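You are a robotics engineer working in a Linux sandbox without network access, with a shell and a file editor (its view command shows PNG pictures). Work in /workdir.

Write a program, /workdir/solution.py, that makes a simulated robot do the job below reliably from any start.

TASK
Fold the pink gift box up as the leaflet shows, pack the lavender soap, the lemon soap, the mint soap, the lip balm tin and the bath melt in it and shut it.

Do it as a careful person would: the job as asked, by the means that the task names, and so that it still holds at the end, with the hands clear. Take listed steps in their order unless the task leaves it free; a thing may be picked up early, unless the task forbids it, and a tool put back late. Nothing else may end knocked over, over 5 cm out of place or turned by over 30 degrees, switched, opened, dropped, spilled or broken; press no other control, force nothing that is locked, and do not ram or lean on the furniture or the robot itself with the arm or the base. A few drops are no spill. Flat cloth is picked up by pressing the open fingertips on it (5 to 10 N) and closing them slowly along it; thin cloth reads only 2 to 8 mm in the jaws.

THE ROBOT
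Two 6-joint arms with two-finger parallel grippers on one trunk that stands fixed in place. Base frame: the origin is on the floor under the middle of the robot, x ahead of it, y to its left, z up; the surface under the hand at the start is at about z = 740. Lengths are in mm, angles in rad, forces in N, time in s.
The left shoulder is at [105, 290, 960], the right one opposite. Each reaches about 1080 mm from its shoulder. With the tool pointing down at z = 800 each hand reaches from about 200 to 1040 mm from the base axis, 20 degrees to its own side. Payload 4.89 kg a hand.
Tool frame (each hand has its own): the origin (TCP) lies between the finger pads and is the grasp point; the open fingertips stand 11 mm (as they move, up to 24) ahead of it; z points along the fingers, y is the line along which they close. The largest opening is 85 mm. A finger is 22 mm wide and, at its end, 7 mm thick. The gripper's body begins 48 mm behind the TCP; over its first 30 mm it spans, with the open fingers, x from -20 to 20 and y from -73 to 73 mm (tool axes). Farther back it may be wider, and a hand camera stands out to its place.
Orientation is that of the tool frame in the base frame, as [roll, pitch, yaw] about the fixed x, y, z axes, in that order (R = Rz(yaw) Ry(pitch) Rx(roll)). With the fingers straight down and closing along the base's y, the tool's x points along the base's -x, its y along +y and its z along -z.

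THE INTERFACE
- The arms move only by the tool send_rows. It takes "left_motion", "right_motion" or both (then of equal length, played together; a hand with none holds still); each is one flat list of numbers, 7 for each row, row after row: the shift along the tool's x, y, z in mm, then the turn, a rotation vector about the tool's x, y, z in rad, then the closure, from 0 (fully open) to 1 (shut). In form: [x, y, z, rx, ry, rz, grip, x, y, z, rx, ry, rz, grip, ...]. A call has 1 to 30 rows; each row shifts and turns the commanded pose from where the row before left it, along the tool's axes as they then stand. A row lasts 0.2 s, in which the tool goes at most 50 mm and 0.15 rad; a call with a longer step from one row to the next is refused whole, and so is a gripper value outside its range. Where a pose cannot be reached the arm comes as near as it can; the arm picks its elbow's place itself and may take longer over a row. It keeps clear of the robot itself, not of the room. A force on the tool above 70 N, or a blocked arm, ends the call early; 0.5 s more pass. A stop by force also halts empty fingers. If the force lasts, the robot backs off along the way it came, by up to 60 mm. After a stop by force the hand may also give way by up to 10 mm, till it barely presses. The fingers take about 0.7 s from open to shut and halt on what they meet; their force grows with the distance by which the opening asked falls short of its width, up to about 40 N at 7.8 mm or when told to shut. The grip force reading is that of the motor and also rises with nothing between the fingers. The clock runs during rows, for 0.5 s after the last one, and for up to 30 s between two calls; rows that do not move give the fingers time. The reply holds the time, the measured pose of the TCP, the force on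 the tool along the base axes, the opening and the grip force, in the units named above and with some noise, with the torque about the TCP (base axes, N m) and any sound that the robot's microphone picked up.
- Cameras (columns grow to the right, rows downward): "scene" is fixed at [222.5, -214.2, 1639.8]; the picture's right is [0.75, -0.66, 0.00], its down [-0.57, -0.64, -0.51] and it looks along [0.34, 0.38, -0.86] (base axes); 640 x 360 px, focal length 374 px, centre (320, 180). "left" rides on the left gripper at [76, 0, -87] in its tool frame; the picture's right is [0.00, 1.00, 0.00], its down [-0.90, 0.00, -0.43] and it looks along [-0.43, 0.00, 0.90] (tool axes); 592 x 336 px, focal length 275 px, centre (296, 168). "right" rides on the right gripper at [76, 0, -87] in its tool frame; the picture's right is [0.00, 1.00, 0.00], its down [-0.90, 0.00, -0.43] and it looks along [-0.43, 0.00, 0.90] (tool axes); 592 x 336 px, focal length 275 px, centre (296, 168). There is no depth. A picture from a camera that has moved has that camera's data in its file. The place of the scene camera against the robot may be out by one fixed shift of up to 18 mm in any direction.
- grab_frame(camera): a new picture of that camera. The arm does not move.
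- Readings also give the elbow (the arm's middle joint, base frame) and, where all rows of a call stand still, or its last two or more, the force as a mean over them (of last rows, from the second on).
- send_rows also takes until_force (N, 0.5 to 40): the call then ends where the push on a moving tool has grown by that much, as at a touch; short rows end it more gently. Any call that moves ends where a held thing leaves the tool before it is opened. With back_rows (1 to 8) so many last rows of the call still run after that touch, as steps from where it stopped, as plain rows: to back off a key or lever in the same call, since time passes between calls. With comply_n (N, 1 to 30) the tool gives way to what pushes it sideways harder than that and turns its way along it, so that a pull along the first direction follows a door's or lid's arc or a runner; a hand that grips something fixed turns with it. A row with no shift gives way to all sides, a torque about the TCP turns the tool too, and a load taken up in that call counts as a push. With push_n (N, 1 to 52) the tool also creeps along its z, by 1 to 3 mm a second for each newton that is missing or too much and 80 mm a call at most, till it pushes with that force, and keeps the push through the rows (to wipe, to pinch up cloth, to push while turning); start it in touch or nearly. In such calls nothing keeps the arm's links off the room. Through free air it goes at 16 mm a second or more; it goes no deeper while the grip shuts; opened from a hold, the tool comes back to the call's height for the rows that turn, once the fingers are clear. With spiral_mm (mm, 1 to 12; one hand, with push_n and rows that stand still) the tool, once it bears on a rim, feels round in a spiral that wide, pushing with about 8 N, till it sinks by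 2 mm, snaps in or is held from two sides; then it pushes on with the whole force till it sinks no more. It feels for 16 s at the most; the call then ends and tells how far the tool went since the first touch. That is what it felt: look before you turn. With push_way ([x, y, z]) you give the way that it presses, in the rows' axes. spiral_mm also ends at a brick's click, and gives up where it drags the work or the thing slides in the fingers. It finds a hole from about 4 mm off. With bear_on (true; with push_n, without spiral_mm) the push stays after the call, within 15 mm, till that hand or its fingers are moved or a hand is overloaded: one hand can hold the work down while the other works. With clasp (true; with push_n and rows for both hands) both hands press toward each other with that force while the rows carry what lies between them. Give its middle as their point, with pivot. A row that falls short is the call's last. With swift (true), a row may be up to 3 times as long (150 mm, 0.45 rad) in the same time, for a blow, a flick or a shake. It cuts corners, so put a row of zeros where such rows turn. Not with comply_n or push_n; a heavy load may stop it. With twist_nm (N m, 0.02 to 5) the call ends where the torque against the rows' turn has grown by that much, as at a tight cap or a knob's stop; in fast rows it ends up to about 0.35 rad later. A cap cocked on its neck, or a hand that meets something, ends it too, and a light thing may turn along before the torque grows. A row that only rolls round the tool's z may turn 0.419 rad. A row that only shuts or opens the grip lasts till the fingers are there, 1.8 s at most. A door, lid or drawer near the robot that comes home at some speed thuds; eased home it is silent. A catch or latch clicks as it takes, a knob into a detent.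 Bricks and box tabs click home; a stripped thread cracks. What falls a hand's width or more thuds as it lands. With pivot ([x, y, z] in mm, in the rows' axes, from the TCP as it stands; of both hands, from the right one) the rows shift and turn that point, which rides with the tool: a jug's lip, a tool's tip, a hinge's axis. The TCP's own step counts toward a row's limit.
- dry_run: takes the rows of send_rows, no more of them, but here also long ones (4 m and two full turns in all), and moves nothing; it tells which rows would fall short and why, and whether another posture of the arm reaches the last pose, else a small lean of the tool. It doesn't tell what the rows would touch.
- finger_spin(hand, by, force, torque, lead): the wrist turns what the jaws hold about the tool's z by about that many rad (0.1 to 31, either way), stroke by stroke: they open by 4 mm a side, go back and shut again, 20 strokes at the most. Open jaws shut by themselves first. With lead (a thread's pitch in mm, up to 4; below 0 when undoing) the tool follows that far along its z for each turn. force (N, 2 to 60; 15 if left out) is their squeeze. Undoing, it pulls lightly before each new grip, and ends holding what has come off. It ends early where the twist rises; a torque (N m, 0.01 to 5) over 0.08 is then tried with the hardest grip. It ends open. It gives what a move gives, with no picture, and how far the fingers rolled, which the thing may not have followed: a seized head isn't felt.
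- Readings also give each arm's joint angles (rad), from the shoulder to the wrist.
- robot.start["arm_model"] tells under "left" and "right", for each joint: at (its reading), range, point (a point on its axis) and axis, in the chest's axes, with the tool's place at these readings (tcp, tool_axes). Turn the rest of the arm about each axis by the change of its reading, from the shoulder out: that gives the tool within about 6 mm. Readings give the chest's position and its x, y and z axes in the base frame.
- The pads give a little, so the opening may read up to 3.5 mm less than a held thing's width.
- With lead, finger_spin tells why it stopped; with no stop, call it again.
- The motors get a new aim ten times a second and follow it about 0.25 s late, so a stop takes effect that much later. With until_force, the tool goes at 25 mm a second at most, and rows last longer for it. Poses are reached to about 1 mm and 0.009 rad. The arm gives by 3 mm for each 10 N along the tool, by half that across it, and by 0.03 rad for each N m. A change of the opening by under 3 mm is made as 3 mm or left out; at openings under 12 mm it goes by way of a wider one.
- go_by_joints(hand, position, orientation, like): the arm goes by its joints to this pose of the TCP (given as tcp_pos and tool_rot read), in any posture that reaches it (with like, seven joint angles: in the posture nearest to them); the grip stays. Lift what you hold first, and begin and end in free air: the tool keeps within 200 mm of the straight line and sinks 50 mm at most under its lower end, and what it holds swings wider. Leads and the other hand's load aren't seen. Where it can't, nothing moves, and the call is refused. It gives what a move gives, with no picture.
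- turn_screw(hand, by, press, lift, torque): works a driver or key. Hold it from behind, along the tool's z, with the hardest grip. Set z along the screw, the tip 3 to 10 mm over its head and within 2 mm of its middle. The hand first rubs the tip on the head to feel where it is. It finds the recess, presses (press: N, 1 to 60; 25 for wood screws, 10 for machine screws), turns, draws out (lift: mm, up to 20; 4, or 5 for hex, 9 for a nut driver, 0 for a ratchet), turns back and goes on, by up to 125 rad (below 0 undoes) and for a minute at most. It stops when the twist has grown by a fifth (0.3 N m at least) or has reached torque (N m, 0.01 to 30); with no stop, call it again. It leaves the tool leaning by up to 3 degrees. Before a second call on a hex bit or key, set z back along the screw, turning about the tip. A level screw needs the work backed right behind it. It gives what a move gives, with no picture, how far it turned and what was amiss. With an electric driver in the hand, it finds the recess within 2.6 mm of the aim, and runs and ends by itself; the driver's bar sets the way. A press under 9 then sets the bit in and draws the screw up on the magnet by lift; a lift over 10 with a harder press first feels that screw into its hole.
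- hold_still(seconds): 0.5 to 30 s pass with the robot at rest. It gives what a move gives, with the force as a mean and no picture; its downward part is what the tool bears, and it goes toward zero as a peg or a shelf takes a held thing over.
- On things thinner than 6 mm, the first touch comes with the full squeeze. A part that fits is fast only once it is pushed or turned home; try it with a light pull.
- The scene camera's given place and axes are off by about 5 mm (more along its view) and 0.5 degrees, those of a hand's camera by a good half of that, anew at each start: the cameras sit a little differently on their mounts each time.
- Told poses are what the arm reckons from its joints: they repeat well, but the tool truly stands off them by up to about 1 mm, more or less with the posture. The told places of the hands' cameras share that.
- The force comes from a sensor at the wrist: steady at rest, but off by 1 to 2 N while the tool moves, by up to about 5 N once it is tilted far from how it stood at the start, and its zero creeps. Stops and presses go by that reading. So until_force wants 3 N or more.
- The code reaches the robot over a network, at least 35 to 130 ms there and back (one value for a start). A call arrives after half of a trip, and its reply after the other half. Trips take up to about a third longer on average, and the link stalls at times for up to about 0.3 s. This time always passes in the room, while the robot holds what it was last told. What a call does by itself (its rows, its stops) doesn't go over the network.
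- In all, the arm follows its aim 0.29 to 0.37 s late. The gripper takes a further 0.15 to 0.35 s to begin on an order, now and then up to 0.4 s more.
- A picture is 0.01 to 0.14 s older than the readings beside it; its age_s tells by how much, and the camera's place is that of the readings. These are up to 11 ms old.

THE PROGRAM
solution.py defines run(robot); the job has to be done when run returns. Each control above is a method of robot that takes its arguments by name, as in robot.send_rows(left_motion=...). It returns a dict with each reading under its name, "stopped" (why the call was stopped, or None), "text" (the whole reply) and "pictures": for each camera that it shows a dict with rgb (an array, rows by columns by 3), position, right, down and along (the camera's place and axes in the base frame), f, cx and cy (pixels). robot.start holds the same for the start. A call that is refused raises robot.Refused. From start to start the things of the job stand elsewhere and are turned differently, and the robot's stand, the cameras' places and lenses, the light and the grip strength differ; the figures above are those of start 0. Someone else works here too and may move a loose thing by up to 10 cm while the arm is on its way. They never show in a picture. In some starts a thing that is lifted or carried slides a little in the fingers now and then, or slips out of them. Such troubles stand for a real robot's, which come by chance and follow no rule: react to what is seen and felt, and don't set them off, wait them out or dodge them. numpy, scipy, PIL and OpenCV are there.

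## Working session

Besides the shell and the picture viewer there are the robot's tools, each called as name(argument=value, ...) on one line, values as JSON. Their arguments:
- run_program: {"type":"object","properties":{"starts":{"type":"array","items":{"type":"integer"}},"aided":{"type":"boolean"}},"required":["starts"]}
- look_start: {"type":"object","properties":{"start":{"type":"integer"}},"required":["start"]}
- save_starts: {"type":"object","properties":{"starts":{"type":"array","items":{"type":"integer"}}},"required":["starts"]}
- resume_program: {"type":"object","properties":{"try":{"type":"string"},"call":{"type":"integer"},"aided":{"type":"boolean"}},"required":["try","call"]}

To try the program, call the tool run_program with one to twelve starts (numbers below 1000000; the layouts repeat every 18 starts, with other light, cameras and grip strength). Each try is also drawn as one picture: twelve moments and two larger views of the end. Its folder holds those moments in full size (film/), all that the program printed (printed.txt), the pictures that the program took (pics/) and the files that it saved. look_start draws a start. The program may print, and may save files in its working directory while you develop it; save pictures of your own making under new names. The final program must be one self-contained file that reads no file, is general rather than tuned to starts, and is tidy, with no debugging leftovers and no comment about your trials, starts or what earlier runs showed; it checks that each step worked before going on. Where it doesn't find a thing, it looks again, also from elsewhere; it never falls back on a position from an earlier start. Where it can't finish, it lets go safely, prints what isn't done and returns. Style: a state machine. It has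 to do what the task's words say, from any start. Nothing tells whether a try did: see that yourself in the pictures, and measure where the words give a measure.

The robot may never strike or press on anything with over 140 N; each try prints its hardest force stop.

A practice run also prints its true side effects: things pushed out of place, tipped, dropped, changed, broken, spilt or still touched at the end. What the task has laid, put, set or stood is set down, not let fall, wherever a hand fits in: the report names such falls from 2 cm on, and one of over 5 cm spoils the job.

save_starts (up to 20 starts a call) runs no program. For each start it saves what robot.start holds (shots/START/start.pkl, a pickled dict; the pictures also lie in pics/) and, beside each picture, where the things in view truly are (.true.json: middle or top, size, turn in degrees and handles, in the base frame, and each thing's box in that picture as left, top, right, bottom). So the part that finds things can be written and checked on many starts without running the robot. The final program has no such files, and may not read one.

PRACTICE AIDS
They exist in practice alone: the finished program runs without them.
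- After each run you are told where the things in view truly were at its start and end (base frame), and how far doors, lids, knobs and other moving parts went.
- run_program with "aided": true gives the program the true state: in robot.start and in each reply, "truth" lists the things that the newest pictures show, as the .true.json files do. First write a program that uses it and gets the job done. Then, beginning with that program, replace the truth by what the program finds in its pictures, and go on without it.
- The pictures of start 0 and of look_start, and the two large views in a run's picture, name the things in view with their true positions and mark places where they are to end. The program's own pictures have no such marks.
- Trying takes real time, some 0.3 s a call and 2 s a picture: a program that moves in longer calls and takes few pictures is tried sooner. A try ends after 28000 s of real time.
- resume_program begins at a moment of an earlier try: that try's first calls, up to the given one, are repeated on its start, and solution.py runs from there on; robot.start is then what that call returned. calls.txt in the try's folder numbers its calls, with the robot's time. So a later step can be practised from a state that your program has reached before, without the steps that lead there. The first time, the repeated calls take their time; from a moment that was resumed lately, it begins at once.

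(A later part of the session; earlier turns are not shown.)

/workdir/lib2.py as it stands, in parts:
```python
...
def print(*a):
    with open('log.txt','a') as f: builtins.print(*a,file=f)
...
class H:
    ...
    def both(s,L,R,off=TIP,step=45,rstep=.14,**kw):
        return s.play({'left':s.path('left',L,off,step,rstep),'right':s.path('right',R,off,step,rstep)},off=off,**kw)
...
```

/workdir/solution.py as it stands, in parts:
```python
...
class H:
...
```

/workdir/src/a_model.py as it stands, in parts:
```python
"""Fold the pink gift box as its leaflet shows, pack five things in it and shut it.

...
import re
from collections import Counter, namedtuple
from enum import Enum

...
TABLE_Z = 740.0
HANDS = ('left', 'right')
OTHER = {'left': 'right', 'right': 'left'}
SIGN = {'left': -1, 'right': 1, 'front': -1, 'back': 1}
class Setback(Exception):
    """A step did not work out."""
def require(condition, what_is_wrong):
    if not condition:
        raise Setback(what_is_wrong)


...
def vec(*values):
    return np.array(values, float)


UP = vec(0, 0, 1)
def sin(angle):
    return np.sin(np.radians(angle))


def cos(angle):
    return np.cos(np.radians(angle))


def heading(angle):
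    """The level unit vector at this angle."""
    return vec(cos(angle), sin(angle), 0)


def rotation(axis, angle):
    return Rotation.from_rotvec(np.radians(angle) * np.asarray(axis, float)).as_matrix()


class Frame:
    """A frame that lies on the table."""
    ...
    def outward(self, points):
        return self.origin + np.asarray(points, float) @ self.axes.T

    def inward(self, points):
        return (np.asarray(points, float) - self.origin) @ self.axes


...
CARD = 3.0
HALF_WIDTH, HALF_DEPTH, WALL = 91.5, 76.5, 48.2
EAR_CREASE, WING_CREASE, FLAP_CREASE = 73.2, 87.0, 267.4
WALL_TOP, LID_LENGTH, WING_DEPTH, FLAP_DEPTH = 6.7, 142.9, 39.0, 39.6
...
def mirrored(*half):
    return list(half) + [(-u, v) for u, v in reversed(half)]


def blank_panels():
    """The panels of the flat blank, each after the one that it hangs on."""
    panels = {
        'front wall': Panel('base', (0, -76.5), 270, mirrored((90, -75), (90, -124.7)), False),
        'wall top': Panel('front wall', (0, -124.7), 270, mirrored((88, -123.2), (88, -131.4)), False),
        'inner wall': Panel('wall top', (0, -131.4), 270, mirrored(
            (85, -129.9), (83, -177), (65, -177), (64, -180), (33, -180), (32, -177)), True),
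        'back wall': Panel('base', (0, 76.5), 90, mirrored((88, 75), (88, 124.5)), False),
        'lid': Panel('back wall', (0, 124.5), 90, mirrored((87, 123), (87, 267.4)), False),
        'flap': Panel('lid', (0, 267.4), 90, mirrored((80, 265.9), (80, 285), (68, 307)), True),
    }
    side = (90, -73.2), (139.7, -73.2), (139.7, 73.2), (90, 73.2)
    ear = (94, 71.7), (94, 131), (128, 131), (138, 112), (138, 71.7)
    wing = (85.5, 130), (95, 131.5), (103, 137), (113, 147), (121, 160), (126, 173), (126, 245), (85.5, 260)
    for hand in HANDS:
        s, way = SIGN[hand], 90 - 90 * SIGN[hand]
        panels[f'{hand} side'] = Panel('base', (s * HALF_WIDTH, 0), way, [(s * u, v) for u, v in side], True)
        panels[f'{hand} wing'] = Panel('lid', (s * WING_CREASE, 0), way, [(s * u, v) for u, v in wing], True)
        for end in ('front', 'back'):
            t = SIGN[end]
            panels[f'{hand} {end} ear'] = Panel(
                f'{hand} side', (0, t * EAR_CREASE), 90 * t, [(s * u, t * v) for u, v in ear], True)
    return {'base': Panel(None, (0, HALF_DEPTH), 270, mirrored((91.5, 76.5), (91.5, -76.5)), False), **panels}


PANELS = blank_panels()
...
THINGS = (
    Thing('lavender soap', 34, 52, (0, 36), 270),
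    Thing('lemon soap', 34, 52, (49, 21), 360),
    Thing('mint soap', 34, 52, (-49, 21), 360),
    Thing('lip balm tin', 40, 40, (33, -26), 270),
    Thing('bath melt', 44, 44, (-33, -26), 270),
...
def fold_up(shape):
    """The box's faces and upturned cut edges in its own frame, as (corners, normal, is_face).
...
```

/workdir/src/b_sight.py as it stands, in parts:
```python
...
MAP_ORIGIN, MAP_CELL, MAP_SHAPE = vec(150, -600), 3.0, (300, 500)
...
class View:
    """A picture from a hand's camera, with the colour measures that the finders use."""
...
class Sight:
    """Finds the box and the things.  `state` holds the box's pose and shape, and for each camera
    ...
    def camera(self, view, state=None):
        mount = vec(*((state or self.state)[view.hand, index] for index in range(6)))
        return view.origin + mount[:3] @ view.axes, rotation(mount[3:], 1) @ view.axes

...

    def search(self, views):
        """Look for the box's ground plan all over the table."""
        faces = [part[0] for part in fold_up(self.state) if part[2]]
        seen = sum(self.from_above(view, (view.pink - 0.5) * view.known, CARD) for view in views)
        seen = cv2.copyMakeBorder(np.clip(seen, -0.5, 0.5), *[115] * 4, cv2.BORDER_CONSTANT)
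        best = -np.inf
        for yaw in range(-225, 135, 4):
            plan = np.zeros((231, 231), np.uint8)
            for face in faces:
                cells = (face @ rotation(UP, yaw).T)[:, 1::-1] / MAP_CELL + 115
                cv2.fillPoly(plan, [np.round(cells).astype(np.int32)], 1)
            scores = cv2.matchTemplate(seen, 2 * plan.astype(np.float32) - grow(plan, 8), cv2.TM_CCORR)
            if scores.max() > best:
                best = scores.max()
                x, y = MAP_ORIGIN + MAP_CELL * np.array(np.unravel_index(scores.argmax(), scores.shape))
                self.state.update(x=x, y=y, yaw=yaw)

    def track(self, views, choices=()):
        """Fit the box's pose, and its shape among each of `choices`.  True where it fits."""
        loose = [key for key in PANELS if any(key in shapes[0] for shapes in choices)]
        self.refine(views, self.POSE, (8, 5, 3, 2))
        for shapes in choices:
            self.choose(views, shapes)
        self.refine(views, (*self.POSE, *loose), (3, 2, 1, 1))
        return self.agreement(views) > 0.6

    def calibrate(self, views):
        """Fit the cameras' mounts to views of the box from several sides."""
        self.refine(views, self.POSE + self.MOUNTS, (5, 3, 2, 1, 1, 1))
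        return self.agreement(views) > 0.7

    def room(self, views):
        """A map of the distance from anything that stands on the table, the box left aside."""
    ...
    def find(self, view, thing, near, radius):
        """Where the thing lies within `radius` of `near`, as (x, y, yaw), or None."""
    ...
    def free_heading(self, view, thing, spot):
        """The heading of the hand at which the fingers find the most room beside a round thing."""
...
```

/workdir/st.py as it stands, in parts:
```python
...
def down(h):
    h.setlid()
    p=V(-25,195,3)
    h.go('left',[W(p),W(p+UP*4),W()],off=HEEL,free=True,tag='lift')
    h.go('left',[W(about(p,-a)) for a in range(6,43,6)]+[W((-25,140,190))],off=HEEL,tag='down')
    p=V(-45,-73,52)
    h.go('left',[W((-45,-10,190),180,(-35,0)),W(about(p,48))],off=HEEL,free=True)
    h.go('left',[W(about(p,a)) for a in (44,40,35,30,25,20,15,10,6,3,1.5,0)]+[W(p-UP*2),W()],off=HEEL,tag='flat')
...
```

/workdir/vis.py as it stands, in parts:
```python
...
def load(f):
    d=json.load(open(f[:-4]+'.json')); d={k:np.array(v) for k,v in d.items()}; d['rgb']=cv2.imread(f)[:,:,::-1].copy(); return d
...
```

```bash
cd /workdir && cat > src/c_move.py <<'E'
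# ---------------------------------------------------------------- moving

FULL_OPENING, ROW_TIME, ROWS_A_CALL = 85.0, 0.2, 30
STIFFNESS = vec(4, 4, 3)  # newtons for each mm that a hand gives way
LEAST_SPIN = {'left': -8, 'right': 48}  # each wrist is kept within one turn from this heading
POINTING_DOWN = np.diag([1.0, -1.0, -1.0])
UPRIGHT = (0, 0)
# Points of the tool: the end of the shut fingers, and its edges away from and toward the camera.
TIP, TOE, HEEL = vec(0, 0, 24), vec(-11, 0, 24), vec(11, 0, 24)

Aim = namedtuple('Aim', 'position axes opening')


def attitude(spin, lean):
    """The tool's axes: its camera side heads for `spin`, its wrist leans by the level vector `lean`."""
    return rotation((-lean[1], lean[0], 0), 1) @ rotation(UP, spin) @ POINTING_DOWN


def spin_and_lean(axes):
    back = -axes[:, 2]
    level = np.hypot(*back[:2])
    lean = back[:2] / max(level, 1e-9) * np.degrees(np.arctan2(level, back[2]))
    x = (attitude(0, lean) @ POINTING_DOWN).T @ axes[:, 0]
    return np.degrees(np.arctan2(x[1], x[0])), lean


def turn_between(start, end):
    """The rotation vector from one aim to another, in radians about the tool's axes."""
    return Rotation.from_matrix(start.axes.T @ end.axes).as_rotvec()


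def part_way(start, end, share):
    return Aim(start.position + share * (end.position - start.position),
               start.axes @ Rotation.from_rotvec(share * turn_between(start, end)).as_matrix(), end.opening)


class Way:
    """A path for one hand, told by where a point of its tool goes in a frame."""

    def __init__(self, arms, hand, frame, point):
        self.arms, self.hand, self.frame, self.point = arms, hand, frame, vec(*point)
        self.aims = [arms.aim[hand]]

    def end(self):
        return self.frame.inward(self.aims[-1].position + self.aims[-1].axes @ self.point)

    def to(self, goal=None, spin=None, lean=None, opening=None, step=45):
        """Go straight there, by at most `step` a row.  What is left out stays as it is."""
        start, (start_spin, start_lean) = self.end(), spin_and_lean(self.frame.axes.T @ self.aims[-1].axes)
        least = LEAST_SPIN[self.hand] - self.frame.yaw
        start_spin = (start_spin - least) % 360 + least
        shift = np.zeros(3) if goal is None else vec(*goal) - start
        twist = 0 if spin is None else (spin - least) % 360 + least - start_spin
        tilt = np.zeros(2) if lean is None else vec(*lean[:2]) - start_lean
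        opening = self.aims[-1].opening if opening is None else opening
        length, turn = np.linalg.norm(shift), np.radians(abs(twist) + np.linalg.norm(tilt))
        count = int(np.ceil(max(1, length / step, turn / 0.14, (length + turn * np.linalg.norm(self.point)) / 48)))
        for share in np.arange(1, count + 1) / count:
            axes = self.frame.axes @ attitude(start_spin + share * twist, start_lean + share * tilt)
            self.aims.append(Aim(self.frame.outward(start + share * shift) - axes @ self.point, axes, opening))
        return self

    def through(self, goals, step=45):
        for goal in goals:
            self.to(goal, step=step)
        return self

    def up_to(self, height):
        u, v, z = self.end()
        return self.to((u, v, max(z, height)))

    def wait(self, seconds=ROW_TIME):
        self.aims += self.aims[-1:] * round(seconds / ROW_TIME)
        return self

    def grip(self, opening):
        return self.to(opening=opening).wait(0.6)

    def go(self, **options):
        return self.arms.play(self, **options)


class Arms:
    """Plays ways on the robot.  `aim` is where each hand is meant to be, `sent` where the robot
    takes it to be commanded; the two part when a call is stopped."""

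    def __init__(self, robot):
        self.robot, self.reading, self.clicks = robot, robot.start, 0
        self.shoulder = {hand: vec(*robot.start['arm_model'][hand]['point'][0][:2]) for hand in HANDS}
        self.aim = {hand: Aim(*self.pose(hand), min(self.width(hand), FULL_OPENING)) for hand in HANDS}
        self.sent = dict(self.aim)

    def pose(self, hand):
        return (vec(*self.reading[f'{hand}_tcp_pos']) - TABLE_Z * UP,
                Rotation.from_euler('xyz', self.reading[f'{hand}_tool_rot']).as_matrix())

    def force(self, hand):
        return vec(*self.reading[f'{hand}_ft_force'])

    def width(self, hand):
        return self.reading[f'{hand}_width']

    def measured(self, hand):
        return Aim(*self.pose(hand), self.aim[hand].opening)

    def accept_pose(self, hand):
        self.aim[hand] = self.sent[hand] = self.measured(hand)

    def overreach(self, hand, points):
        """How far these places of the wrist lie outside the ring that the arm reaches with ease."""
        distance = np.linalg.norm(np.asarray(points)[..., :2] - self.shoulder[hand], axis=-1)
        return np.maximum(distance - 885, 0) + np.maximum(320 - distance, 0)

    def rows(self, hand, aims):
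        numbers = []
        for aim in aims:
            last, self.sent[hand] = self.sent[hand], aim
            numbers += [*last.axes.T @ (aim.position - last.position), *turn_between(last, aim),
                        np.clip(1 - aim.opening / FULL_OPENING, 0, 1)]
        return [float(number) for number in numbers]

    def play(self, *ways, carrying=False, **options):
        """Move the hands along their ways together.  True where they ended early, at a touch."""
        count = max(len(way.aims) for way in ways)
        pending = {way.hand: (way.aims + way.aims[-1:] * count)[1:count] for way in ways}
        self.aim.update({hand: aims[-1] for hand, aims in pending.items()})
        while any(pending.values()):
            motions = {f'{hand}_motion': self.rows(hand, aims[:ROWS_A_CALL]) for hand, aims in pending.items()}
            self.reading = self.robot.send_rows(**motions, **options)
            self.clicks += self.reading['text'].count('click')
            stop = self.reading['stopped']
            if not stop:
                pending = {hand: aims[ROWS_A_CALL:] for hand, aims in pending.items()}
            elif 'left the tool' in stop and not carrying:
                pending = self.resumed(pending, int(re.search(r'row (\d+)', stop)[1]))
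            else:
                require('changed by as much' in stop, stop.split(';')[0])
                for way in ways:
                    self.accept_pose(way.hand)
                return True
        return False

    def resumed(self, pending, row):
        """What remains after a stop in this row, led into from where both hands now stand."""
        count, remaining = len(next(iter(pending.values()))), {}
        for hand in HANDS:
            aims = pending.get(hand, [self.aim[hand]] * count)[min(row, count) - 1:]
            self.sent[hand] = self.measured(hand)
            remaining[hand] = [part_way(self.sent[hand], aims[0], share) for share in (0.25, 0.5, 0.75)] + aims
        return remaining

    def view(self, hand):
        return View(hand, self.robot.grab_frame(camera=hand)['pictures'][hand])


E
cat > src/d_job.py <<'E'
# ---------------------------------------------------------------- choosing where to work

TABLE = Frame()
# The room that the blank and the fingers round it take up, in the box's frame.
WORK_AREA = mirrored((15, -215), (85, -180), (150, -130), (178, -20), (178, 20), (163, 220), (126, 250),
                     (70, 310), (15, 345))
# The outermost places of each wrist during the folding, and the headings of the box that suit both.
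WRIST_PLACES = {'left': [(-140, -100, 0), (-175, 0, 0), (0, 325, 0)], 'right': [(55, 205, 0), (205, 190, 0)]}
WORK_YAWS = range(-100, -54, 5)


def along_edges(corners, spacing=12):
    corners = np.asarray(corners, float)[:, :2]
    points = np.vstack([np.linspace(a, b, int(np.linalg.norm(b - a) / spacing) + 1, endpoint=False)
                        for a, b in zip(corners, np.roll(corners, -1, 0))])
    return np.column_stack([points, np.zeros(len(points))])


def clearance(room, points):
    cells = np.round((points[:, :2] - MAP_ORIGIN) / MAP_CELL).astype(int)
    return room[tuple(np.clip(cells, 0, np.array(MAP_SHAPE) - 1).T)].min()


def choose_first_side(arms, room, frame):
    """The side of the blank, and the place along it, where both hands have the most room."""
    def merit(choice):
        hand, v = choice
        s = SIGN[hand]
        finger = frame.outward([(s * u, v + beside, 0) for u in (148, 160, 172) for beside in (-12, 12)])
        strain = arms.overreach(hand, finger).max() + arms.overreach(OTHER[hand], frame.outward((-s * 175, v, 0)))
        crossed = hand == 'left' and frame.yaw > -35
        return min(clearance(room, finger), 20) - strain - abs(v) / 20 - 15 * crossed

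    return max(((hand, v) for hand in HANDS for v in range(-50, 51, 25)), key=merit)


def choose_slide(arms, room, pose, ground_plan):
    """The poses (x, y, yaw) by which the blank slides to where it can be folded; none if it is there."""
    area = along_edges(WORK_AREA)

    def merit(goal):
        frame = Frame(*goal)
        strain = sum(arms.overreach(hand, frame.outward(WRIST_PLACES[hand])).max() for hand in HANDS)
        askew = abs(goal[2] + 72) / 4 + 2 * max(goal[2] - WORK_YAWS[-1], WORK_YAWS[0] - goal[2], 0)
        free = clearance(room, frame.outward(area))
        return (min(free, 15) + min(free, 45) / 2 - strain - askew - abs(goal[0] - 465) / 5
                - np.linalg.norm(goal[:2] - pose[:2]) / 40)

    def leg(start, end):
        count = int(max(np.linalg.norm(end[:2] - start[:2]) / 15, abs(end[2] - start[2]) / 3)) + 1
        return list(np.linspace(start, end, count + 1)[1:])

    def gap(step):
        return clearance(room, Frame(*step).outward(ground_plan))

    goals = [vec(x, y, yaw) for x in range(420, 521, 15) for y in range(60, 331, 15) for yaw in WORK_YAWS]
    needed = min(gap(pose) - MAP_CELL, 12)
    for goal in sorted(goals, key=merit, reverse=True)[:100]:
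        if merit(goal) < merit(pose) + 6:
            break
        for aside in (0, 30, 60, 90):
            middle = (pose + goal) / 2 + vec(0, aside, 0)
            steps = leg(pose, middle) + leg(middle, goal)
            if all(gap(step) >= needed for step in steps):
                return steps
    return []


# ---------------------------------------------------------------- the box as it is folded

def shapes(panels, *angles):
    return [dict(zip(panels, row)) for row in angles]


def angles_of(panel, *angles):
    return [{panel: angle} for angle in angles]


# The shapes that a step can leave behind; the last of each list is the one that is meant.
EAR_SPLAY = -39  # a side that comes up throws its ears outward
SIDE_SHAPES = {hand: shapes((f'{hand} side', f'{hand} front ear', f'{hand} back ear'), (0, 0, 0), (18, 0, 0),
                            (35, 0, 0), (55, -10, -10), (72, -25, -25), (89, 0, 0), (89, EAR_SPLAY, EAR_SPLAY))
               for hand in HANDS}
FRONT_PANELS = ('front wall', 'wall top', 'inner wall')
FRONT_SHAPES = shapes(FRONT_PANELS, (0, 0, 0), (0, 1, 26), (18, 1, 26), (50, 1, 26), (35, 1, 26))
TUCK_SHAPES = shapes(FRONT_PANELS, (35, 1, 26), (45, 15, 50), (52, 32, 72), (68, 45, 90), (90, 80, 99))
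TIPPED_SHAPES = shapes(('back wall', 'tipped'), (0, 0), (20, 0), (39, 0), (20, 1), (30, 1), (48, 1), (39, 1))
LID_SHAPES = shapes(('back wall', 'lid', 'flap'), (39, 0, 63), (60, 15, 63), (85, 35, 63), (88, 52, 63),
                    (90, 65, 70), (90, 75, 90), (90, 83, 90), (90, 91, 90))

# A fold: the middle of its crease, the way that its panel runs and how far, the push that lifts
# the panel, and how far and how long it is bent so that it stays within `rest` when let go.
Fold = namedtuple('Fold', 'crease way depth push angle seconds rest')
FOLDS = {
    'left side': Fold((-HALF_WIDTH, 0), 180, WALL, 28, 170, 4, 78),
    'right side': Fold((HALF_WIDTH, 0), 0, WALL, 28, 170, 4, 78),
    'left wing': Fold((-WING_CREASE, 205), 180, WING_DEPTH, 32, 180, 3, 88),
    'right wing': Fold((WING_CREASE, 205), 0, WING_DEPTH, 32, 180, 3, 88),
    'flap': Fold((0, FLAP_CREASE), 90, FLAP_DEPTH, 32, 125, 2, 48),
}
LIFTED = 14  # from this angle on a fingertip gets under a panel


def front_point(front, top, inner, along, off=1.5):
    """A point `along` the inner wall and `off` its outer face, at these angles of the front's creases."""
    def way(angle):
        return vec(0, -cos(angle), sin(angle))

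    last = front + top + inner
    return (vec(0, -HALF_DEPTH, CARD / 2) + WALL * way(front) + WALL_TOP * way(front + top)
            + along * way(last) + off * way(last - 90))


def lid_point(back, lid, along):
    """A point `along` the lid's outer face, at these angles of the back wall and the lid."""
    def way(angle):
        return vec(0, cos(angle), sin(angle))

    return vec(0, HALF_DEPTH, CARD / 2) + WALL * way(back) + along * way(back + lid) + 1.5 * way(back + lid - 90)


def tipped(point, angle):
    """Where a point of the box's tray goes when the tray is tipped about its back crease."""
    crease = vec(0, HALF_DEPTH, CARD / 2)
    return crease + rotation((-1, 0, 0), angle) @ (vec(*point) - crease)


# ---------------------------------------------------------------- the job

class State(Enum):
    SURVEY = 'finding the blank'
    FIRST_SIDE = 'raising the first side'
    PLACE = 'sliding the blank to a free place'
    SECOND_SIDE = 'raising the second side'
    EARS = 'folding the ears in'
    FRONT_WALL = 'raising the front wall'
    TUCK = 'tucking the inner wall in'
    BACK_WALL = 'folding the back wall'
    LID_PARTS = "folding the lid's wings and flap"
    LOWER = 'standing the box on its base'
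    PACK = 'packing the things'
    SHUT = 'shutting the lid'
    DONE = 'done'


ATTEMPTS = 5
PARKING = {'left': (420, 600, 250), 'right': (420, -300, 250)}
BOX_OUTLOOKS = (((520, 300), (500, -130)), ((430, 480), (420, 60)), ((600, 130), (560, -330)))
THING_OUTLOOKS = ((420, -130), (540, -170), (420, 80), (420, -380), (560, 60), (380, 230))
GRIP_POINT = (0, 0, 21)  # the fingers' end when they hold a thing
GRIP_HEIGHT, OVER_THINGS, OVER_WALLS = 10, 45, 78


class Job:
    """The state machine.  Each state starts from a fresh look at the box, does what is still to be
    done, looks whether it worked, and returns the next state or raises a Setback."""

    def __init__(self, robot):
        self.robot, self.arms, self.sight = robot, Arms(robot), Sight()
        self.shape = self.sight.state
        self.choices = []  # the lists of shapes among which the next look decides
        self.room = self.first_hand = self.in_hand = None
        self.packed = set()

    def run(self):
        state, setbacks = State.SURVEY, 0
        while state is not State.DONE:
            try:
                if setbacks:
                    self.let_go()
                    if state is not State.SURVEY:
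                        self.look()
                state, setbacks = getattr(self, state.name.lower())(), 0
            except (Setback, self.robot.Refused) as setback:
                print(f'Setback while {state.value}: {setback}.')
                setbacks += 1
                if setbacks == ATTEMPTS:
                    return self.give_up(state)
        print('The box is folded, packed and shut.')

    def give_up(self, state):
        with suppress(Setback, self.robot.Refused):
            self.let_go()
        states = list(State)
        print('Not done: ' + '; '.join(left.value for left in states[states.index(state):-1]) + '.')
        missing = [thing.name for thing in THINGS if thing.name not in self.packed]
        print('Not packed: ' + (', '.join(missing) or 'nothing') + '.')

    def let_go(self):
        """Put down what is held and draw both hands back from the work."""
        for hand in HANDS:
            self.arms.accept_pose(hand)
        if self.in_hand:
            self.put_back()
        ways = [self.way(hand).grip(min(self.arms.width(hand) + 10, FULL_OPENING)) for hand in HANDS]
        for way in ways:
            if way.end()[2] < 200:
                way.to(way.end() - 50 * way.frame.axes.T @ way.aims[-1].axes[:, 2], step=25)
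        self.arms.play(*(way.up_to(200) for way in ways))

    # Looking.

    def way(self, hand, point=TIP, frame=None):
        return Way(self.arms, hand, frame or self.sight.frame(), point)

    def where(self, hand, point=TIP):
        position, axes = self.arms.pose(hand)
        return self.sight.frame().inward(position + axes @ point)

    def force(self, hand):
        return self.arms.force(hand) @ self.sight.frame().axes

    def park(self, hand):
        self.way(hand, frame=TABLE).up_to(200).to(PARKING[hand], 180, UPRIGHT).go()

    def views_from(self, *ways):
        """Move there, let the hands come to rest, and take a picture with each."""
        self.arms.play(*(way.wait(0.4) for way in ways))
        for way in ways:
            if np.linalg.norm(self.arms.pose(way.hand)[0] - way.aims[-1].position) > 2:
                self.arms.accept_pose(way.hand)
        return [self.arms.view(way.hand) for way in ways]

    def views_of_box(self):
        """Both hands stand back, high over the box's sides, and look at it."""
        box = self.sight.frame()
        middle = box.outward((0, 150 if self.shape['tipped'] else 30, 0))
        yaw = np.clip(box.yaw, WORK_YAWS[0], WORK_YAWS[-1])
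        reach = middle[:2] + 110 * heading(yaw)[:2] - self.arms.shoulder['right']
        frame = Frame(*(middle[:2] - reach * max(0, 1 - 830 / np.linalg.norm(reach))), yaw)
        return self.views_from(*(
            self.way(hand, frame=frame).up_to(100).to((SIGN[hand] * 110, 0, 220), 90 - 90 * SIGN[hand], UPRIGHT)
            .to(opening=FULL_OPENING) for hand in HANDS))

    def search_for_box(self):
        for places in BOX_OUTLOOKS:
            views = self.views_from(*(
                self.way(hand, frame=TABLE).up_to(220).to((*place, 330), 180, (15, 0), FULL_OPENING)
                for hand, place in zip(HANDS, places)))
            if self.sight.search(views, self.choices):
                return views
        raise Setback('the box is nowhere to be seen')

    def look(self):
        """Bring the box's pose and shape up to date."""
        views = self.views_of_box()
        if not self.sight.track(views, self.choices):
            self.search_for_box()
            views = self.views_of_box()
            require(self.sight.track(views, self.choices), 'the box does not look as it should')
        return views

    def expect(self, *choices):
        self.choices = choices
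        for options in choices:
            self.shape.update(options[-1])

    # Working the card.

    def hold(self, hand, u, v, way, force=45, lean=30, above=80):
        """Press the card on the table with shut fingers, the hand leaning toward `way`."""
        path = self.way(hand, HEEL).to((u, v, above), way, lean * heading(way), 0)
        path.through((u, v, z) for z in (6, 4, 2, 0, 3 - force / 5, 3 - force / 3)).wait().go()
        missing = force * UP - self.force(hand)
        self.way(hand, HEEL).to(vec(u, v, 3 - force / 3) - missing / STIFFNESS).go()
        require(self.force(hand)[2] > force / 2 and self.where(hand, HEEL)[2] < 8, 'the card is not held down')

    def pry(self, hand, crease, way, depth, push, point=TOE, top=50, ramp=0):
        """Lift a flat panel: a fingertip pushes its edge toward the crease and takes it up by friction.

        The push builds up over the first `ramp` degrees.  Returns the crease as it was felt.
        """
        out = heading(way)
        self.way(hand, point).to(crease + (depth + 8) * out + 3 * UP).to(crease + (depth + 7) * out - 0.8 * UP).go()
        require(self.where(hand, point)[2] < 1.5, 'the finger came down on something')
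        for beyond in (3, 6):
            self.way(hand, point).to(crease + (depth - beyond) * out - 0.8 * UP, step=2).wait().go()
            if self.force(hand) @ out > 5.5:
                break
        else:
            raise Setback("the panel's edge was not felt")
        edge = self.where(hand, point)
        crease = crease + out * ((edge - crease) @ out - depth) + (edge[2] - 0.3) * UP

        def arc(angle, inward):
            return crease + (depth - inward) * (cos(angle) * out + sin(angle) * UP)

        full = push / 3
        lifting = [arc(angle, 3 + (full - 3) * angle / ramp if angle < ramp else full)
                   for angle in (0, *range(0, 20, 2), *range(20, top + 1, 4))]
        self.way(hand, point).through(lifting).go()
        easing = [arc(share * top, inward) for share, inward in ((0.8, full), (0.6, full), (0.45, 0), (0.4, -8))]
        self.way(hand, point).through(easing).to(crease + (depth + 8) * out + 6 * UP).go()
        return crease + 1.8 * UP

    def fold(self, hand, name, angle_now, along=0):
        """Get a finger under a panel and bend it well past where it is to stay."""
        fold = FOLDS[name]
        out, crease = heading(fold.way), vec(fold.crease[0], fold.crease[1] + along, 0)
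        point, spin = (HEEL, fold.way + 180) if name == 'flap' else (TOE, fold.way)
        beside = crease + (fold.depth + 9) * out
        self.way(hand, point).to(beside + 80 * UP, spin, UPRIGHT, 0).go()
        if angle_now < LIFTED:
            crease = self.pry(hand, crease, fold.way, fold.depth, fold.push, point)
        else:
            crease = crease + CARD / 2 * UP
            self.way(hand, point).to(beside + 6 * UP).go()

        def arc(angle, radius):
            return crease + radius * (cos(angle) * out + sin(angle) * UP)

        def on_panel(angle):
            return arc(angle, fold.depth - 12) + CARD / 2 * (sin(angle) * out - cos(angle) * UP)

        path = self.way(hand, point).through(arc(angle, fold.depth - 4) - 10 * UP for angle in (18, 26, 34, 44, 56))
        path.through(map(on_panel, np.linspace(75, fold.angle, 9))).wait(fold.seconds + ROW_TIME).go()
        path = self.way(hand, point).through(map(on_panel, np.linspace(fold.angle, 60, 6)[1:]))
        path.to(crease + 25 * out + 75 * UP).go()

    def raise_side(self, hand, along=0):
        name = f'{hand} side'
        angle = self.shape[name]
        if angle < FOLDS[name].rest:
            self.expect(SIDE_SHAPES[hand])
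            self.way(hand).to((SIGN[hand] * 170, along, 150), FOLDS[name].way, UPRIGHT, 0).go()
            self.hold(OTHER[hand], -SIGN[hand] * 25, along, FOLDS[name].way + 180)
            self.fold(hand, name, angle, along)
            self.look()
        require(self.shape[name] >= FOLDS[name].rest, f'the {name} does not stand')

    def fold_ear(self, hand, end):
        """Sweep an ear round its upright crease until it almost lies on the side wall."""
        s, t = SIGN[hand], SIGN[end]

        def behind(angle, gap=0):
            way, face = vec(-s * sin(angle), t * cos(angle), 0), vec(s * cos(angle), t * sin(angle), 0)
            return (vec(s * HALF_WIDTH, t * EAR_CREASE, 9) + 42 * way
                    + (CARD / 2 + gap + 11 * abs(face[0]) + 12 * abs(face[1])) * face)

        self.way(hand).to(behind(-52, 4) + 61 * UP, 90 - 90 * s, UPRIGHT, 0).go()
        require(not self.way(hand).to(behind(-52, 4)).go(until_force=20), 'the finger came down on the card')
        self.way(hand).through(map(behind, np.linspace(-30, 165, 12))).wait(0.6).go()
        self.way(hand).through(map(behind, (135, 105, 68))).up_to(65).go()

    def pinch_side(self, hand, v, lean=UPRIGHT):
        grip = vec(SIGN[hand] * HALF_WIDTH, v, 26)
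        self.way(hand).to(grip + 65 * UP, 270, lean, 30).to(grip + 35 * UP).go()
        require(not self.way(hand).to(grip).go(until_force=15), 'the fingers came down on the side wall')
        self.way(hand).grip(0).wait().go()
        return grip

    # The states that fold the box.

    def survey(self):
        views = self.search_for_box()
        seen_at = self.sight.frame().origin
        views += self.look()
        require(np.linalg.norm(self.sight.frame().origin - seen_at) < 15, 'the blank has been moved')
        require(self.sight.calibrate(views), 'the pictures of the blank do not agree')
        self.room = self.sight.room(views)
        return State.FIRST_SIDE

    def first_side(self):
        hand, along = choose_first_side(self.arms, self.room, self.sight.frame())
        begun = [side for side in HANDS if self.shape[f'{side} side'] > LIFTED]
        self.first_hand = begun[0] if begun else hand
        self.raise_side(self.first_hand, along if self.first_hand == hand else 0)
        return State.PLACE

    def place(self):
        hand, pose = self.first_hand, vec(*(self.shape[key] for key in Sight.POSE))
        ground_plan = np.vstack([along_edges(corners) for corners, _, is_face in fold_up(self.shape) if is_face])
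        steps = choose_slide(self.arms, self.room, pose, ground_plan)
        if steps:
            self.park(OTHER[hand])
            grip = self.pinch_side(hand, 0)
            path = self.way(hand, frame=TABLE)
            for x, y, yaw in steps:
                path.to(Frame(x, y, yaw).outward(grip), 270 + yaw)
            self.shape.update(zip(Sight.POSE, steps[-1]))
            path.wait().go(carrying=True)
            self.way(hand).grip(30).up_to(90).go()
            self.look()
            require(np.linalg.norm(self.sight.frame().origin[:2] - steps[-1][:2]) < 20, 'the blank did not come along')
        return State.SECOND_SIDE

    def second_side(self):
        self.raise_side(OTHER[self.first_hand])
        return State.EARS

    def ears(self):
        def unfolded(hand):
            return [end for end in ('front', 'back') if self.shape[f'{hand} {end} ear'] < 65]

        for hand in HANDS:
            ends = unfolded(hand)
            if ends:
                self.expect(*(angles_of(f'{hand} {end} ear', EAR_SPLAY, 0, 40, 86) for end in ends))
                self.hold(OTHER[hand], -SIGN[hand] * 25, 0, 90 + 90 * SIGN[hand])
                for end in ends:
                    self.fold_ear(hand, end)
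                self.look()
                require(not unfolded(hand), f'a {hand} ear is not folded in')
        return State.FRONT_WALL

    def front_wall(self):
        if self.shape['front wall'] < 25:
            lifted = self.shape['inner wall'] >= LIFTED
            self.expect(FRONT_SHAPES)
            self.way('right', TOE).to((40, -170, 130), 270, UPRIGHT, 0).to((0, -186, 80)).go()
            self.hold('left', 0, 20, 110)
            if not lifted:
                self.pry('right', vec(0, -128, 0), 270, 49, 25, top=68, ramp=16)
            path = self.way('right', TOE).to((0, -185, 6))
            path.to((0, -180, 6), lean=(0, -25), step=8).through([(0, -165, 8), (0, -152, 18)], step=8).go()
            self.way('right', TOE).through(front_point(angle, 10, 40, 20) for angle in range(20, 81, 10)).wait().go()
            self.way('right', TOE).through([front_point(55, 10, 40, 20), (0, -150, 60), (0, -180, 70)]).go()
            self.look()
        require(self.shape['front wall'] >= 25, 'the front wall has not come up')
        return State.TUCK

    def tuck(self):
        if self.shape['front wall'] < 80:
            self.expect(TUCK_SHAPES)
            self.way('right').to((30, -200, 130), 360, (0, -10), 60).go()
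            self.hold('left', 0, 50, 110, force=32)
            self.roll_inner_wall(u=30)
            self.press_tabs_home()
            self.look()
        require(self.shape['front wall'] >= 80, "the inner wall's tabs have not taken")
        return State.BACK_WALL

    def roll_inner_wall(self, u):
        """The right hand's inner finger rolls the inner wall over, then both fingers close on the wall."""
        def inner_fingertip(opening):
            return 0, -opening / 2, 24 - opening / 12

        path = self.way('right', inner_fingertip(60)).to((u, -200, 70)).to((u, -160, 62))
        path.through((front_point(*shape) + (u, 0, 0) for shape in (
            (45, 5, 30, 30, 8), (65, 10, 35, 32, 8), (88, 15, 40, 34, 6), (88, 20, 55, 34, 3), (88, 25, 70, 34))), step=7)
        path.wait().go()
        path = self.way('right', inner_fingertip(44)).to((u, -39, 50), opening=44, step=5).wait(0.4)
        path.to((u, -40, 36), step=5).wait().go()
        for opening, height in ((33, 26), (22, 18), (13, 20)):
            path = self.way('right', (0, 0, 23))
            path.to((u, opening / 2 - 78.5, height), lean=UPRIGHT, opening=opening, step=4).wait(0.4).go()
        self.way('left', HEEL).up_to(90).to((-45, -20, 90), 180, (-35, 0)).to((-45, -72, 75)).go()
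        self.way('right', (0, 0, 23)).to((u, -73.3, 22), opening=8).wait(0.8).go()

    def press_tabs_home(self):
        """The left hand presses on the wall's ridge until the tabs click."""
        self.arms.clicks = 0
        self.way('left', HEEL).to((-45, -72, 58), step=6).go()
        for height in range(50, 33, -4):
            self.way('left', HEEL).to((-45, -72, height), step=2).go()
            if self.arms.clicks or self.force('left')[2] > 48:
                break
        if not self.arms.clicks:
            self.way('right').grip(0).wait().go()
        self.way('right').grip(21).go()
        self.way('left', HEEL).up_to(75).to((-100, -20, 100)).go()
        self.way('right').up_to(90).go()

    def back_wall(self):
        """With the lid held down, tip the whole tray over the back wall's crease."""
        if self.shape['back wall'] < 25:
            self.expect(TIPPED_SHAPES)
            self.hold('right', 40, 190, 0, lean=35, above=120)
            grip = self.pinch_side('left', -10, (0, -10))

            def swing(angles):
                path = self.way('left')
                for angle in angles:
                    path.to(tipped(grip, angle), lean=(0, angle * 8 / 9 - 10))
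                return path

            swing(range(10, 51, 10)).wait().go(carrying=True)
            swing(range(60, 91, 10)).wait(4.6).go(carrying=True)
            swing((80, 70, 60, 52)).grip(30).go()
            self.way('left').to(tipped(grip + 45 * UP, 52)).go()
            self.look()
        require(self.shape['back wall'] >= 25, 'the back wall has sprung back flat')
        return State.LID_PARTS

    def lid_parts(self):
        for name, hand in (('left wing', 'left'), ('flap', 'left'), ('right wing', 'right')):
            angle, rest = self.shape[name], FOLDS[name].rest
            if angle < rest:
                self.expect(angles_of(name, 0, 18, 35, 50, 80, 63 if name == 'flap' else 97),
                            shapes(('tipped',), (0,), (1,)))
                if hand == 'left':
                    self.hold('right', 40, 190, 0, lean=35, above=120)
                else:
                    self.hold('left', -25, 195, 180, above=120)
                self.fold(hand, name, angle)
                self.look()
                require(self.shape[name] >= rest, f'the {name} does not stand')
        return State.LOWER

    def lower(self):
        """Press the tray down by its front wall; the lid comes up behind it."""
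        if self.shape['tipped']:
            self.expect(shapes(('tipped',), (1,), (0,)))
            ridge, angle = vec(-45, -73, 52), self.shape['back wall'] + 10
            path = self.way('left', HEEL).to((-45, -10, 200), 180, (-35, 0), 0)
            path.through(tipped(ridge, a) for a in (*np.arange(angle, 8, -4.5), 6, 3, 1.5, 0))
            path.to(ridge - 2 * UP).wait().go()
            self.way('left', HEEL).to(ridge + 20 * UP, step=10).go()
            self.look()
        require(not self.shape['tipped'], 'the box still rests on its lid')
        return State.PACK

    # Packing.

    def pack(self):
        """Pack the next thing."""
        self.park('left')
        if not self.packed:
            self.check_contents()
        for thing in THINGS:
            if thing.name not in self.packed:
                self.pick(thing, *self.locate(thing))
                self.put(thing)
                self.check_contents()
                require(thing.name in self.packed, f'the {thing.name} is not in its place')
                return State.PACK
        self.look()
        return State.SHUT

    def check_contents(self):
        path = self.way('right').up_to(130).to((0, 5, 150), 270, UPRIGHT).to(opening=FULL_OPENING)
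        view, = self.views_from(path)
        require(self.sight.track([view]), 'the box has been moved')
        places = {thing: self.sight.frame().outward((*thing.place, 0)) for thing in THINGS}
        self.packed = {thing.name for thing in THINGS if self.sight.find(view, thing, places[thing], 14) is not None}

    def locate(self, thing):
        """Find the thing and come to stand over it.  Returns its place and the hand's heading there."""
        for outlook in THING_OUTLOOKS:
            path = self.way('right', frame=TABLE).up_to(150).to((*outlook, 260), 180, UPRIGHT, FULL_OPENING)
            view, = self.views_from(path)
            spot = self.sight.find(view, thing, vec(*outlook) + (60, 0), 320)
            for height, radius in ((150, 110), (80, 40)):
                if spot is not None:
                    spin = self.grip_spin(view, thing, spot)
                    view, = self.views_from(self.way('right', frame=TABLE).to((*spot[:2], height), spin))
                    spot = self.sight.find(view, thing, spot, radius)
            if spot is not None:
                return spot[:2], self.grip_spin(view, thing, spot)
        raise Setback(f'the {thing.name} is nowhere to be seen')

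    def grip_spin(self, view, thing, spot):
        """The heading at which to take the thing, with the least turn on the way to the box."""
        spin = spot[2] if thing.length > thing.width else self.sight.free_heading(view, thing, spot)
        least = np.clip(thing.spin + self.sight.frame().yaw - 90, 130, 170)
        return (spin - least) % 180 + least

    def pick(self, thing, spot, spin):
        path = self.way('right', GRIP_POINT, TABLE).to((*spot, 70), spin, UPRIGHT, thing.width + 11)
        path.wait(0.4).to((*spot, 35)).go()
        self.way('right', GRIP_POINT, TABLE).to((*spot, GRIP_HEIGHT)).go(until_force=10)
        require(self.where('right', GRIP_POINT)[2] < GRIP_HEIGHT + 6, f'the fingers came down on the {thing.name}')
        self.way('right').grip(thing.width - 5).go()
        self.in_hand = thing, spot, spin
        self.check_grip(thing)

    def check_grip(self, thing):
        if abs(self.arms.width('right') - thing.width) > 3.5 or self.arms.reading['right_finger_force'] < 8:
            self.in_hand = None
            raise Setback(f'the {thing.name} is not in the fingers')

    def put(self, thing):
        """Carry the thing low over the table, lift it over the wall only, and set it down."""
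        place = vec(*thing.place, 0)
        path = self.way('right', GRIP_POINT)
        start = path.end()
        if start[0] > 170:
            path.up_to(OVER_THINGS).to((165, np.clip(start[1], -60, 20), OVER_THINGS), thing.spin, step=35)
        path.up_to(OVER_WALLS if start[1] < 100 or start[0] > 170 else 200)
        path.to(place + OVER_WALLS * UP, thing.spin, step=35).go(carrying=True)
        self.check_grip(thing)
        self.set_down(thing, self.way('right', GRIP_POINT).to(place + (GRIP_HEIGHT - 1.5) * UP))

    def set_down(self, thing, way):
        way.go(until_force=6, carrying=True)
        require(self.where('right', GRIP_POINT)[2] < GRIP_HEIGHT + 12, f'something is in the way of the {thing.name}')
        self.in_hand = None
        path = self.way('right', GRIP_POINT).grip(thing.width + 5)
        path.up_to(30).up_to(OVER_WALLS).go()

    def put_back(self):
        """Set the thing in the right hand down where it was taken from."""
        thing, spot, spin = self.in_hand
        self.check_grip(thing)
        self.way('right', GRIP_POINT, TABLE).up_to(OVER_WALLS).to((*spot, OVER_WALLS), spin).go(carrying=True)
        self.set_down(thing, self.way('right', GRIP_POINT, TABLE).to((*spot, GRIP_HEIGHT - 1)))

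    # Shutting.

    def shut(self):
        if self.shape['lid'] < 85:
            back_wall = min(self.shape['back wall'], 60)
            self.expect(LID_SHAPES)
            self.bring_lid_over(back_wall)
            self.guide_flap_in()
            self.look()
        require(self.shape['lid'] >= 85, 'the lid has not stayed shut')
        return State.DONE

    def bring_lid_over(self, back_wall):
        """The right hand steadies the box; the left hand's front finger swings the lid half shut."""
        knuckle, fingertip = (0, -61, -11), (0, -49.5, 11)
        _, v, z = lid_point(back_wall, 0, LID_LENGTH)
        left = self.way('left', knuckle).to((-150, v + 25, 230), 180, (0, 10), FULL_OPENING)
        left.to((0, v + 25, max(z + 50, 200))).to((0, v + 15, z))
        right = self.way('right', HEEL).to((0, -130, 100), 270, (0, -35), 0).to((0, -100, 68)).to((0, -74, 58))
        self.arms.play(left, right)
        self.way('right', HEEL).to((0, -74, 48), step=2).wait().go()
        left = self.way('left', knuckle)
        for share in np.linspace(0, 1, 8):
            left.to(lid_point(back_wall + share * (88 - back_wall), 3, LID_LENGTH), lean=(0, 10 + 25 * share))
        left.wait().go()
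        left = self.way('left', fingertip)
        for lid, along in ((14, 116), (22, 108), (30, 100), (38, 94), (46, 91)):
            left.to(lid_point(89, lid, along), lean=(0, 39))
        left.wait().go()
        self.way('right', HEEL).to((0, -74, 58)).to((0, -115, 66)).to((0, -115, 69), lean=(0, -20)).go()

    def guide_flap_in(self):
        """The left hand straddles back wall and lid and rocks the lid down; the right steers the flap."""
        rear_fingertip, behind_wall = (0, 42.5, 11), (0, 80, 35)

        def rock(path, *angles, step=45):
            for lid in angles:
                lean = np.degrees(np.arccos((3.5 * cos(lid) - 14.5 * sin(lid) - 1.5) / FULL_OPENING)) - lid
                path.to(behind_wall, lean=(0, lean), step=step)
            return path.wait()

        def left():
            return self.way('left', rear_fingertip)

        def right():
            return self.way('right', TOE)

        rock(left().through([(0, 87, 45), (0, 84, 38)], step=6), 60, 64, step=6).go()
        right().through([(0, -88, 76), (0, -75, 71)], step=4).wait().go()
        right().to((0, -62, 68), step=3).wait().go()
        self.arms.play(rock(left(), 66, 68, 70), right().through([(0, -61.5, 65), (0, -61, 62), (0, -61, 60)]))
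        self.arms.play(rock(left(), 72, 74, 76, 78), right().through((0, v, 60) for v in (-61, -62, -63, -64.5)))
        right().to((0, -80, 64)).to((0, -130, 110)).go()
        for angles in ((81, 84, 87), (89, 91), (92.5,)):
            rock(left(), *angles).go()
        left().to((0, 84, 40)).to((0, 90, 90)).go()


def run(robot):
    Job(robot).run()
E
python3 - <<'E'
import re
p='/workdir/src/a_model.py'; s=open(p).read()
s=s.replace("from collections import Counter, namedtuple\n","from collections import namedtuple\nfrom contextlib import suppress\n")
open(p,'w').write(s)
p='/workdir/src/b_sight.py'; s=open(p).read()
s=s.replace('''    def search(self, views):
        """Look for the box's ground plan all over the table."""''','''    def search(self, views, choices=()):
        """Look for the box's ground plan all over the table.  True where it is found."""''')
s=s.replace('''                self.state.update(x=x, y=y, yaw=yaw)

''','''                self.state.update(x=x, y=y, yaw=yaw)
        return self.track(views, choices)

''')
s=s.replace('''loose = [key for key in PANELS if any(key in shapes[0] for shapes in choices)]''','''loose = [key for key in PANELS if any(key in shapes[0] for shapes in choices)]''')
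open(p,'w').write(s)
E
```

```text
(no output)
```

```bash
cd /workdir && cat > build.sh <<'E'
#!/bin/bash
# build.sh [extra files]: final source (+ dev hooks) -> solution.py
cat src/a_model.py src/b_sight.py src/c_move.py src/d_job.py "$@" > solution.py
E
chmod +x build.sh
cat > fake.py <<'E'
import sys,json,pickle,glob
for f in 'a_model b_sight c_move d_job'.split(): exec(compile(open(f'src/{f}.py').read(),f'src/{f}.py','exec'))
def require(c,m): pass
def seg(a,b,r,n): return [(*(np.array(a)+(np.array(b)-np.array(a))*t),r) for t in np.linspace(0,1,n)]
def hand_spheres(w):
    S=[]
    for s in(-1,1):
        S+=seg((0,s*(w/2+5),12),(0,s*(w/2+18),-25),12,4)+seg((0,s*(w/2*.3+34),-35),(0,s*35,-75),22,3)
        S+=[(82,s*25,-92,22),(82,s*25,-108,20),(-38,s*15,-105,22)]
    S+=[(50,0,-105,22)]+seg((0,0,-75),(0,0,-142),40,3)
    return np.array(S,float)
class Fake:
    class Refused(Exception): pass
    def __init__(s,st):
        s.start=st; s.m=st['arm_model']; s.q={h:np.array(s.m[h]['at']) for h in HANDS}; s.t=0; s.n=0
        s.cmd={h:(np.array(st[h+'_tcp_pos']),Rotation.from_euler('xyz',st[h+'_tool_rot']).as_matrix()) for h in HANDS}; s.w={h:85 for h in HANDS}
        s.tag=''; s.worst={}
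    def fk(s,h,q):
        m=s.m[h]; R=np.eye(3); t=np.zeros(3); P=[];A=[]
        for i in range(7):
            p=R@m['point'][i]+t; a=R@m['axis'][i]; P.append(p); A.append(a)
            if i==2: continue
            Q=Rotation.from_rotvec(a/np.linalg.norm(a)*(q[i]-m['at'][i])).as_matrix(); R=Q@R; t=Q@(t-p)+p
        z=vec(0,0,960); return R@m['tcp']+t+z,R@np.array(m['tool_axes']).T,np.array(P)+z,np.array(A)
    def ik(s,h):
        q=s.q[h]; p,R=s.cmd[h]; rg=np.array(s.m[h]['range'])
        for _ in range(12):
            pp,RR,P,A=s.fk(h,q); e=np.r_[p-pp,200*Rotation.from_matrix(R@RR.T).as_rotvec()]
            if np.linalg.norm(e)<.3: break
            J=np.hstack([np.cross(A,pp-P),200*A]).T
            q=np.clip(q+J.T@np.linalg.solve(J@J.T+50*np.eye(6),e),rg[:,0],rg[:,1])
        s.q[h]=q; H=hand_spheres(s.w[h]); H[:,:3]=H[:,:3]@RR.T+pp
        W=seg(P[6]+RR[:,2]*0,P[6]-RR[:,2]*150,42,4)+seg(P[5]-(P[6]+-RR[:,2]*100-P[5])*.5,P[6]-RR[:,2]*100,42,4)+seg(P[4]+(P[4]-P[5])*.35,P[5],44,4)+seg(P[3],P[4],45,9)
        return np.linalg.norm(e),H,np.array(W),q
    def note(s,k,v):
        k=(s.tag,k)
        if k not in s.worst or v<s.worst[k][0]: s.worst[k]=(v,s.n,s.line)
    def send_rows(s,left_motion=None,right_motion=None,**kw):
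        M={h:np.reshape(m,(-1,7)) for h,m in zip(HANDS,(left_motion,right_motion)) if m}; n=len(next(iter(M.values()))); s.n+=1
        f=sys._getframe(1)
        while 'd_job' not in f.f_code.co_filename: f=f.f_back
        s.line='%s:%d'%(f.f_code.co_name,f.f_lineno)
        assert n<=30 and all(len(m)==n for m in M.values())
        for i in range(n):
            dt=.2
            for h,m in M.items():
                r=m[i]; assert np.linalg.norm(r[:3])<=50 and np.linalg.norm(r[3:6])<=.15 and 0<=r[6]<=1,(r,s.line)
                p,R=s.cmd[h]; s.cmd[h]=(p+R@r[:3],R@Rotation.from_rotvec(r[3:6]).as_matrix()); s.w[h]=85*(1-r[6])
                if 'until_force' in kw: dt=max(dt,np.linalg.norm(r[:3])/25)
            s.t+=dt
            if not any(np.abs(m[i,:6]).max()>1e-6 for m in M.values()): continue
            o={h:s.ik(h) for h in HANDS}
            for h in HANDS: s.note('ik_'+h[0],-o[h][0]); s.note('elbow_'+h[0],np.degrees(o[h][3][3]))
            d=lambda a,b:(np.linalg.norm(a[:,None,:3]-b[None,:,:3],axis=2)-a[:,None,3]-b[None,:,3]).min()
            s.note('gap',d(np.vstack(o['left'][1:3]),np.vstack(o['right'][1:3])))
            for h in HANDS:
                s.note('self_'+h[0],d(o[h][1],o[h][2][8:]))
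                B=np.vstack(o[h][1:3]); B=B[B[:,2]-B[:,3]<740+275]
                if s.leaf is not None and len(B):
                    k=abs(B[:,1]-s.leaf[1])<200+B[:,3]
                    if k.any(): s.note('leaf',((s.leaf[0]-B[k,0])*cos(36)+(B[k,2]-873)*sin(36)-B[k,3]).min())
        s.t+=.6; r={'stopped':None,'text':'click','time_s':s.t}
        for h in HANDS:
            p,R=s.cmd[h]; r.update({h+'_tcp_pos':p,h+'_tool_rot':Rotation.from_matrix(R).as_euler('xyz'),h+'_ft_force':[0,0,0],h+'_width':s.w[h]+5,h+'_finger_force':18})
        return r
class FF(np.ndarray):
    def __matmul__(s,o): return 10
Job.force=lambda s,h:vec(0,0,45).view(FF)
Arms.view=lambda s,h:None
def truths(n):
    T={}
    for c in ('scene','left','right'):
        for t in json.load(open(f'shots/{n}/pics/000_{c}.true.json'))['things']: T[t['name']]=t
    return T
realroom=Sight.room; realsearch=Sight.search; realtrack=Sight.track
def one(n):
    st=pickle.load(open(f'shots/{n}/start.pkl','rb')); T=truths(n); b=T['pink gift box']
    Sight.track=realtrack; S=Sight(); V=[View(h,st['pictures'][h]) for h in HANDS]; realsearch(S,V); room=realroom(S,V)
    if glob.glob(f'rooms/{n}.npy'): room=np.load(f'rooms/{n}.npy')
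    Sight.search=lambda s,v,c=():s.state.update(x=b['centre'][0],y=b['centre'][1],yaw=b['yaw']) or True
    Sight.track=Sight.calibrate=lambda *a:True; Sight.room=lambda *a:room; Sight.free_heading=lambda *a:40
    R=Fake(st); R.leaf=T.get('gift box leaflet',{}).get('centre'); J=Job(R); placed=set()
    def find(s,v,th,near,rad):
        if rad==14: return near if th.name in placed else None
        t=T.get(th.name,T.get('lemon soap',T.get('mint soap'))); return vec(*t['centre'][:2],t['yaw'])
    Sight.find=find; put=Job.put
    J.put=lambda th:(put(J,th),placed.add(th.name))
    state=State.SURVEY
    while state is not State.DONE:
        R.tag=state.name; state=getattr(J,state.name.lower())()
    lim={'ik':-1.5,'elbow':18,'gap':12,'self':10,'leaf':20}
    bad=['%s %s %.0f %s'%(k[0],k[1],v[0],v[2]) for k,v in R.worst.items() if v[0]<lim[k[1].split('_')[0]]]
    print(n,b['centre'][:2],b['yaw'],J.first_hand,[round(J.shape[k]) for k in Sight.POSE],'free %.0f'%clearance(room,J.sight.frame().outward(along_edges(WORK_AREA))),'t %.0f n %d'%(R.t,R.n),*['\n    '+x for x in bad],flush=True)
for n in map(int,sys.argv[1:]): one(n)
E
time python3 fake.py 2
```

```text
2 [477.0, 178.0] -69.0 left [465, 150, -55] free 54 t 474 n 200 
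    LID_PARTS gap 7 pry:291
real	0m7.553s
user	0m6.532s
sys	0m0.260s
```

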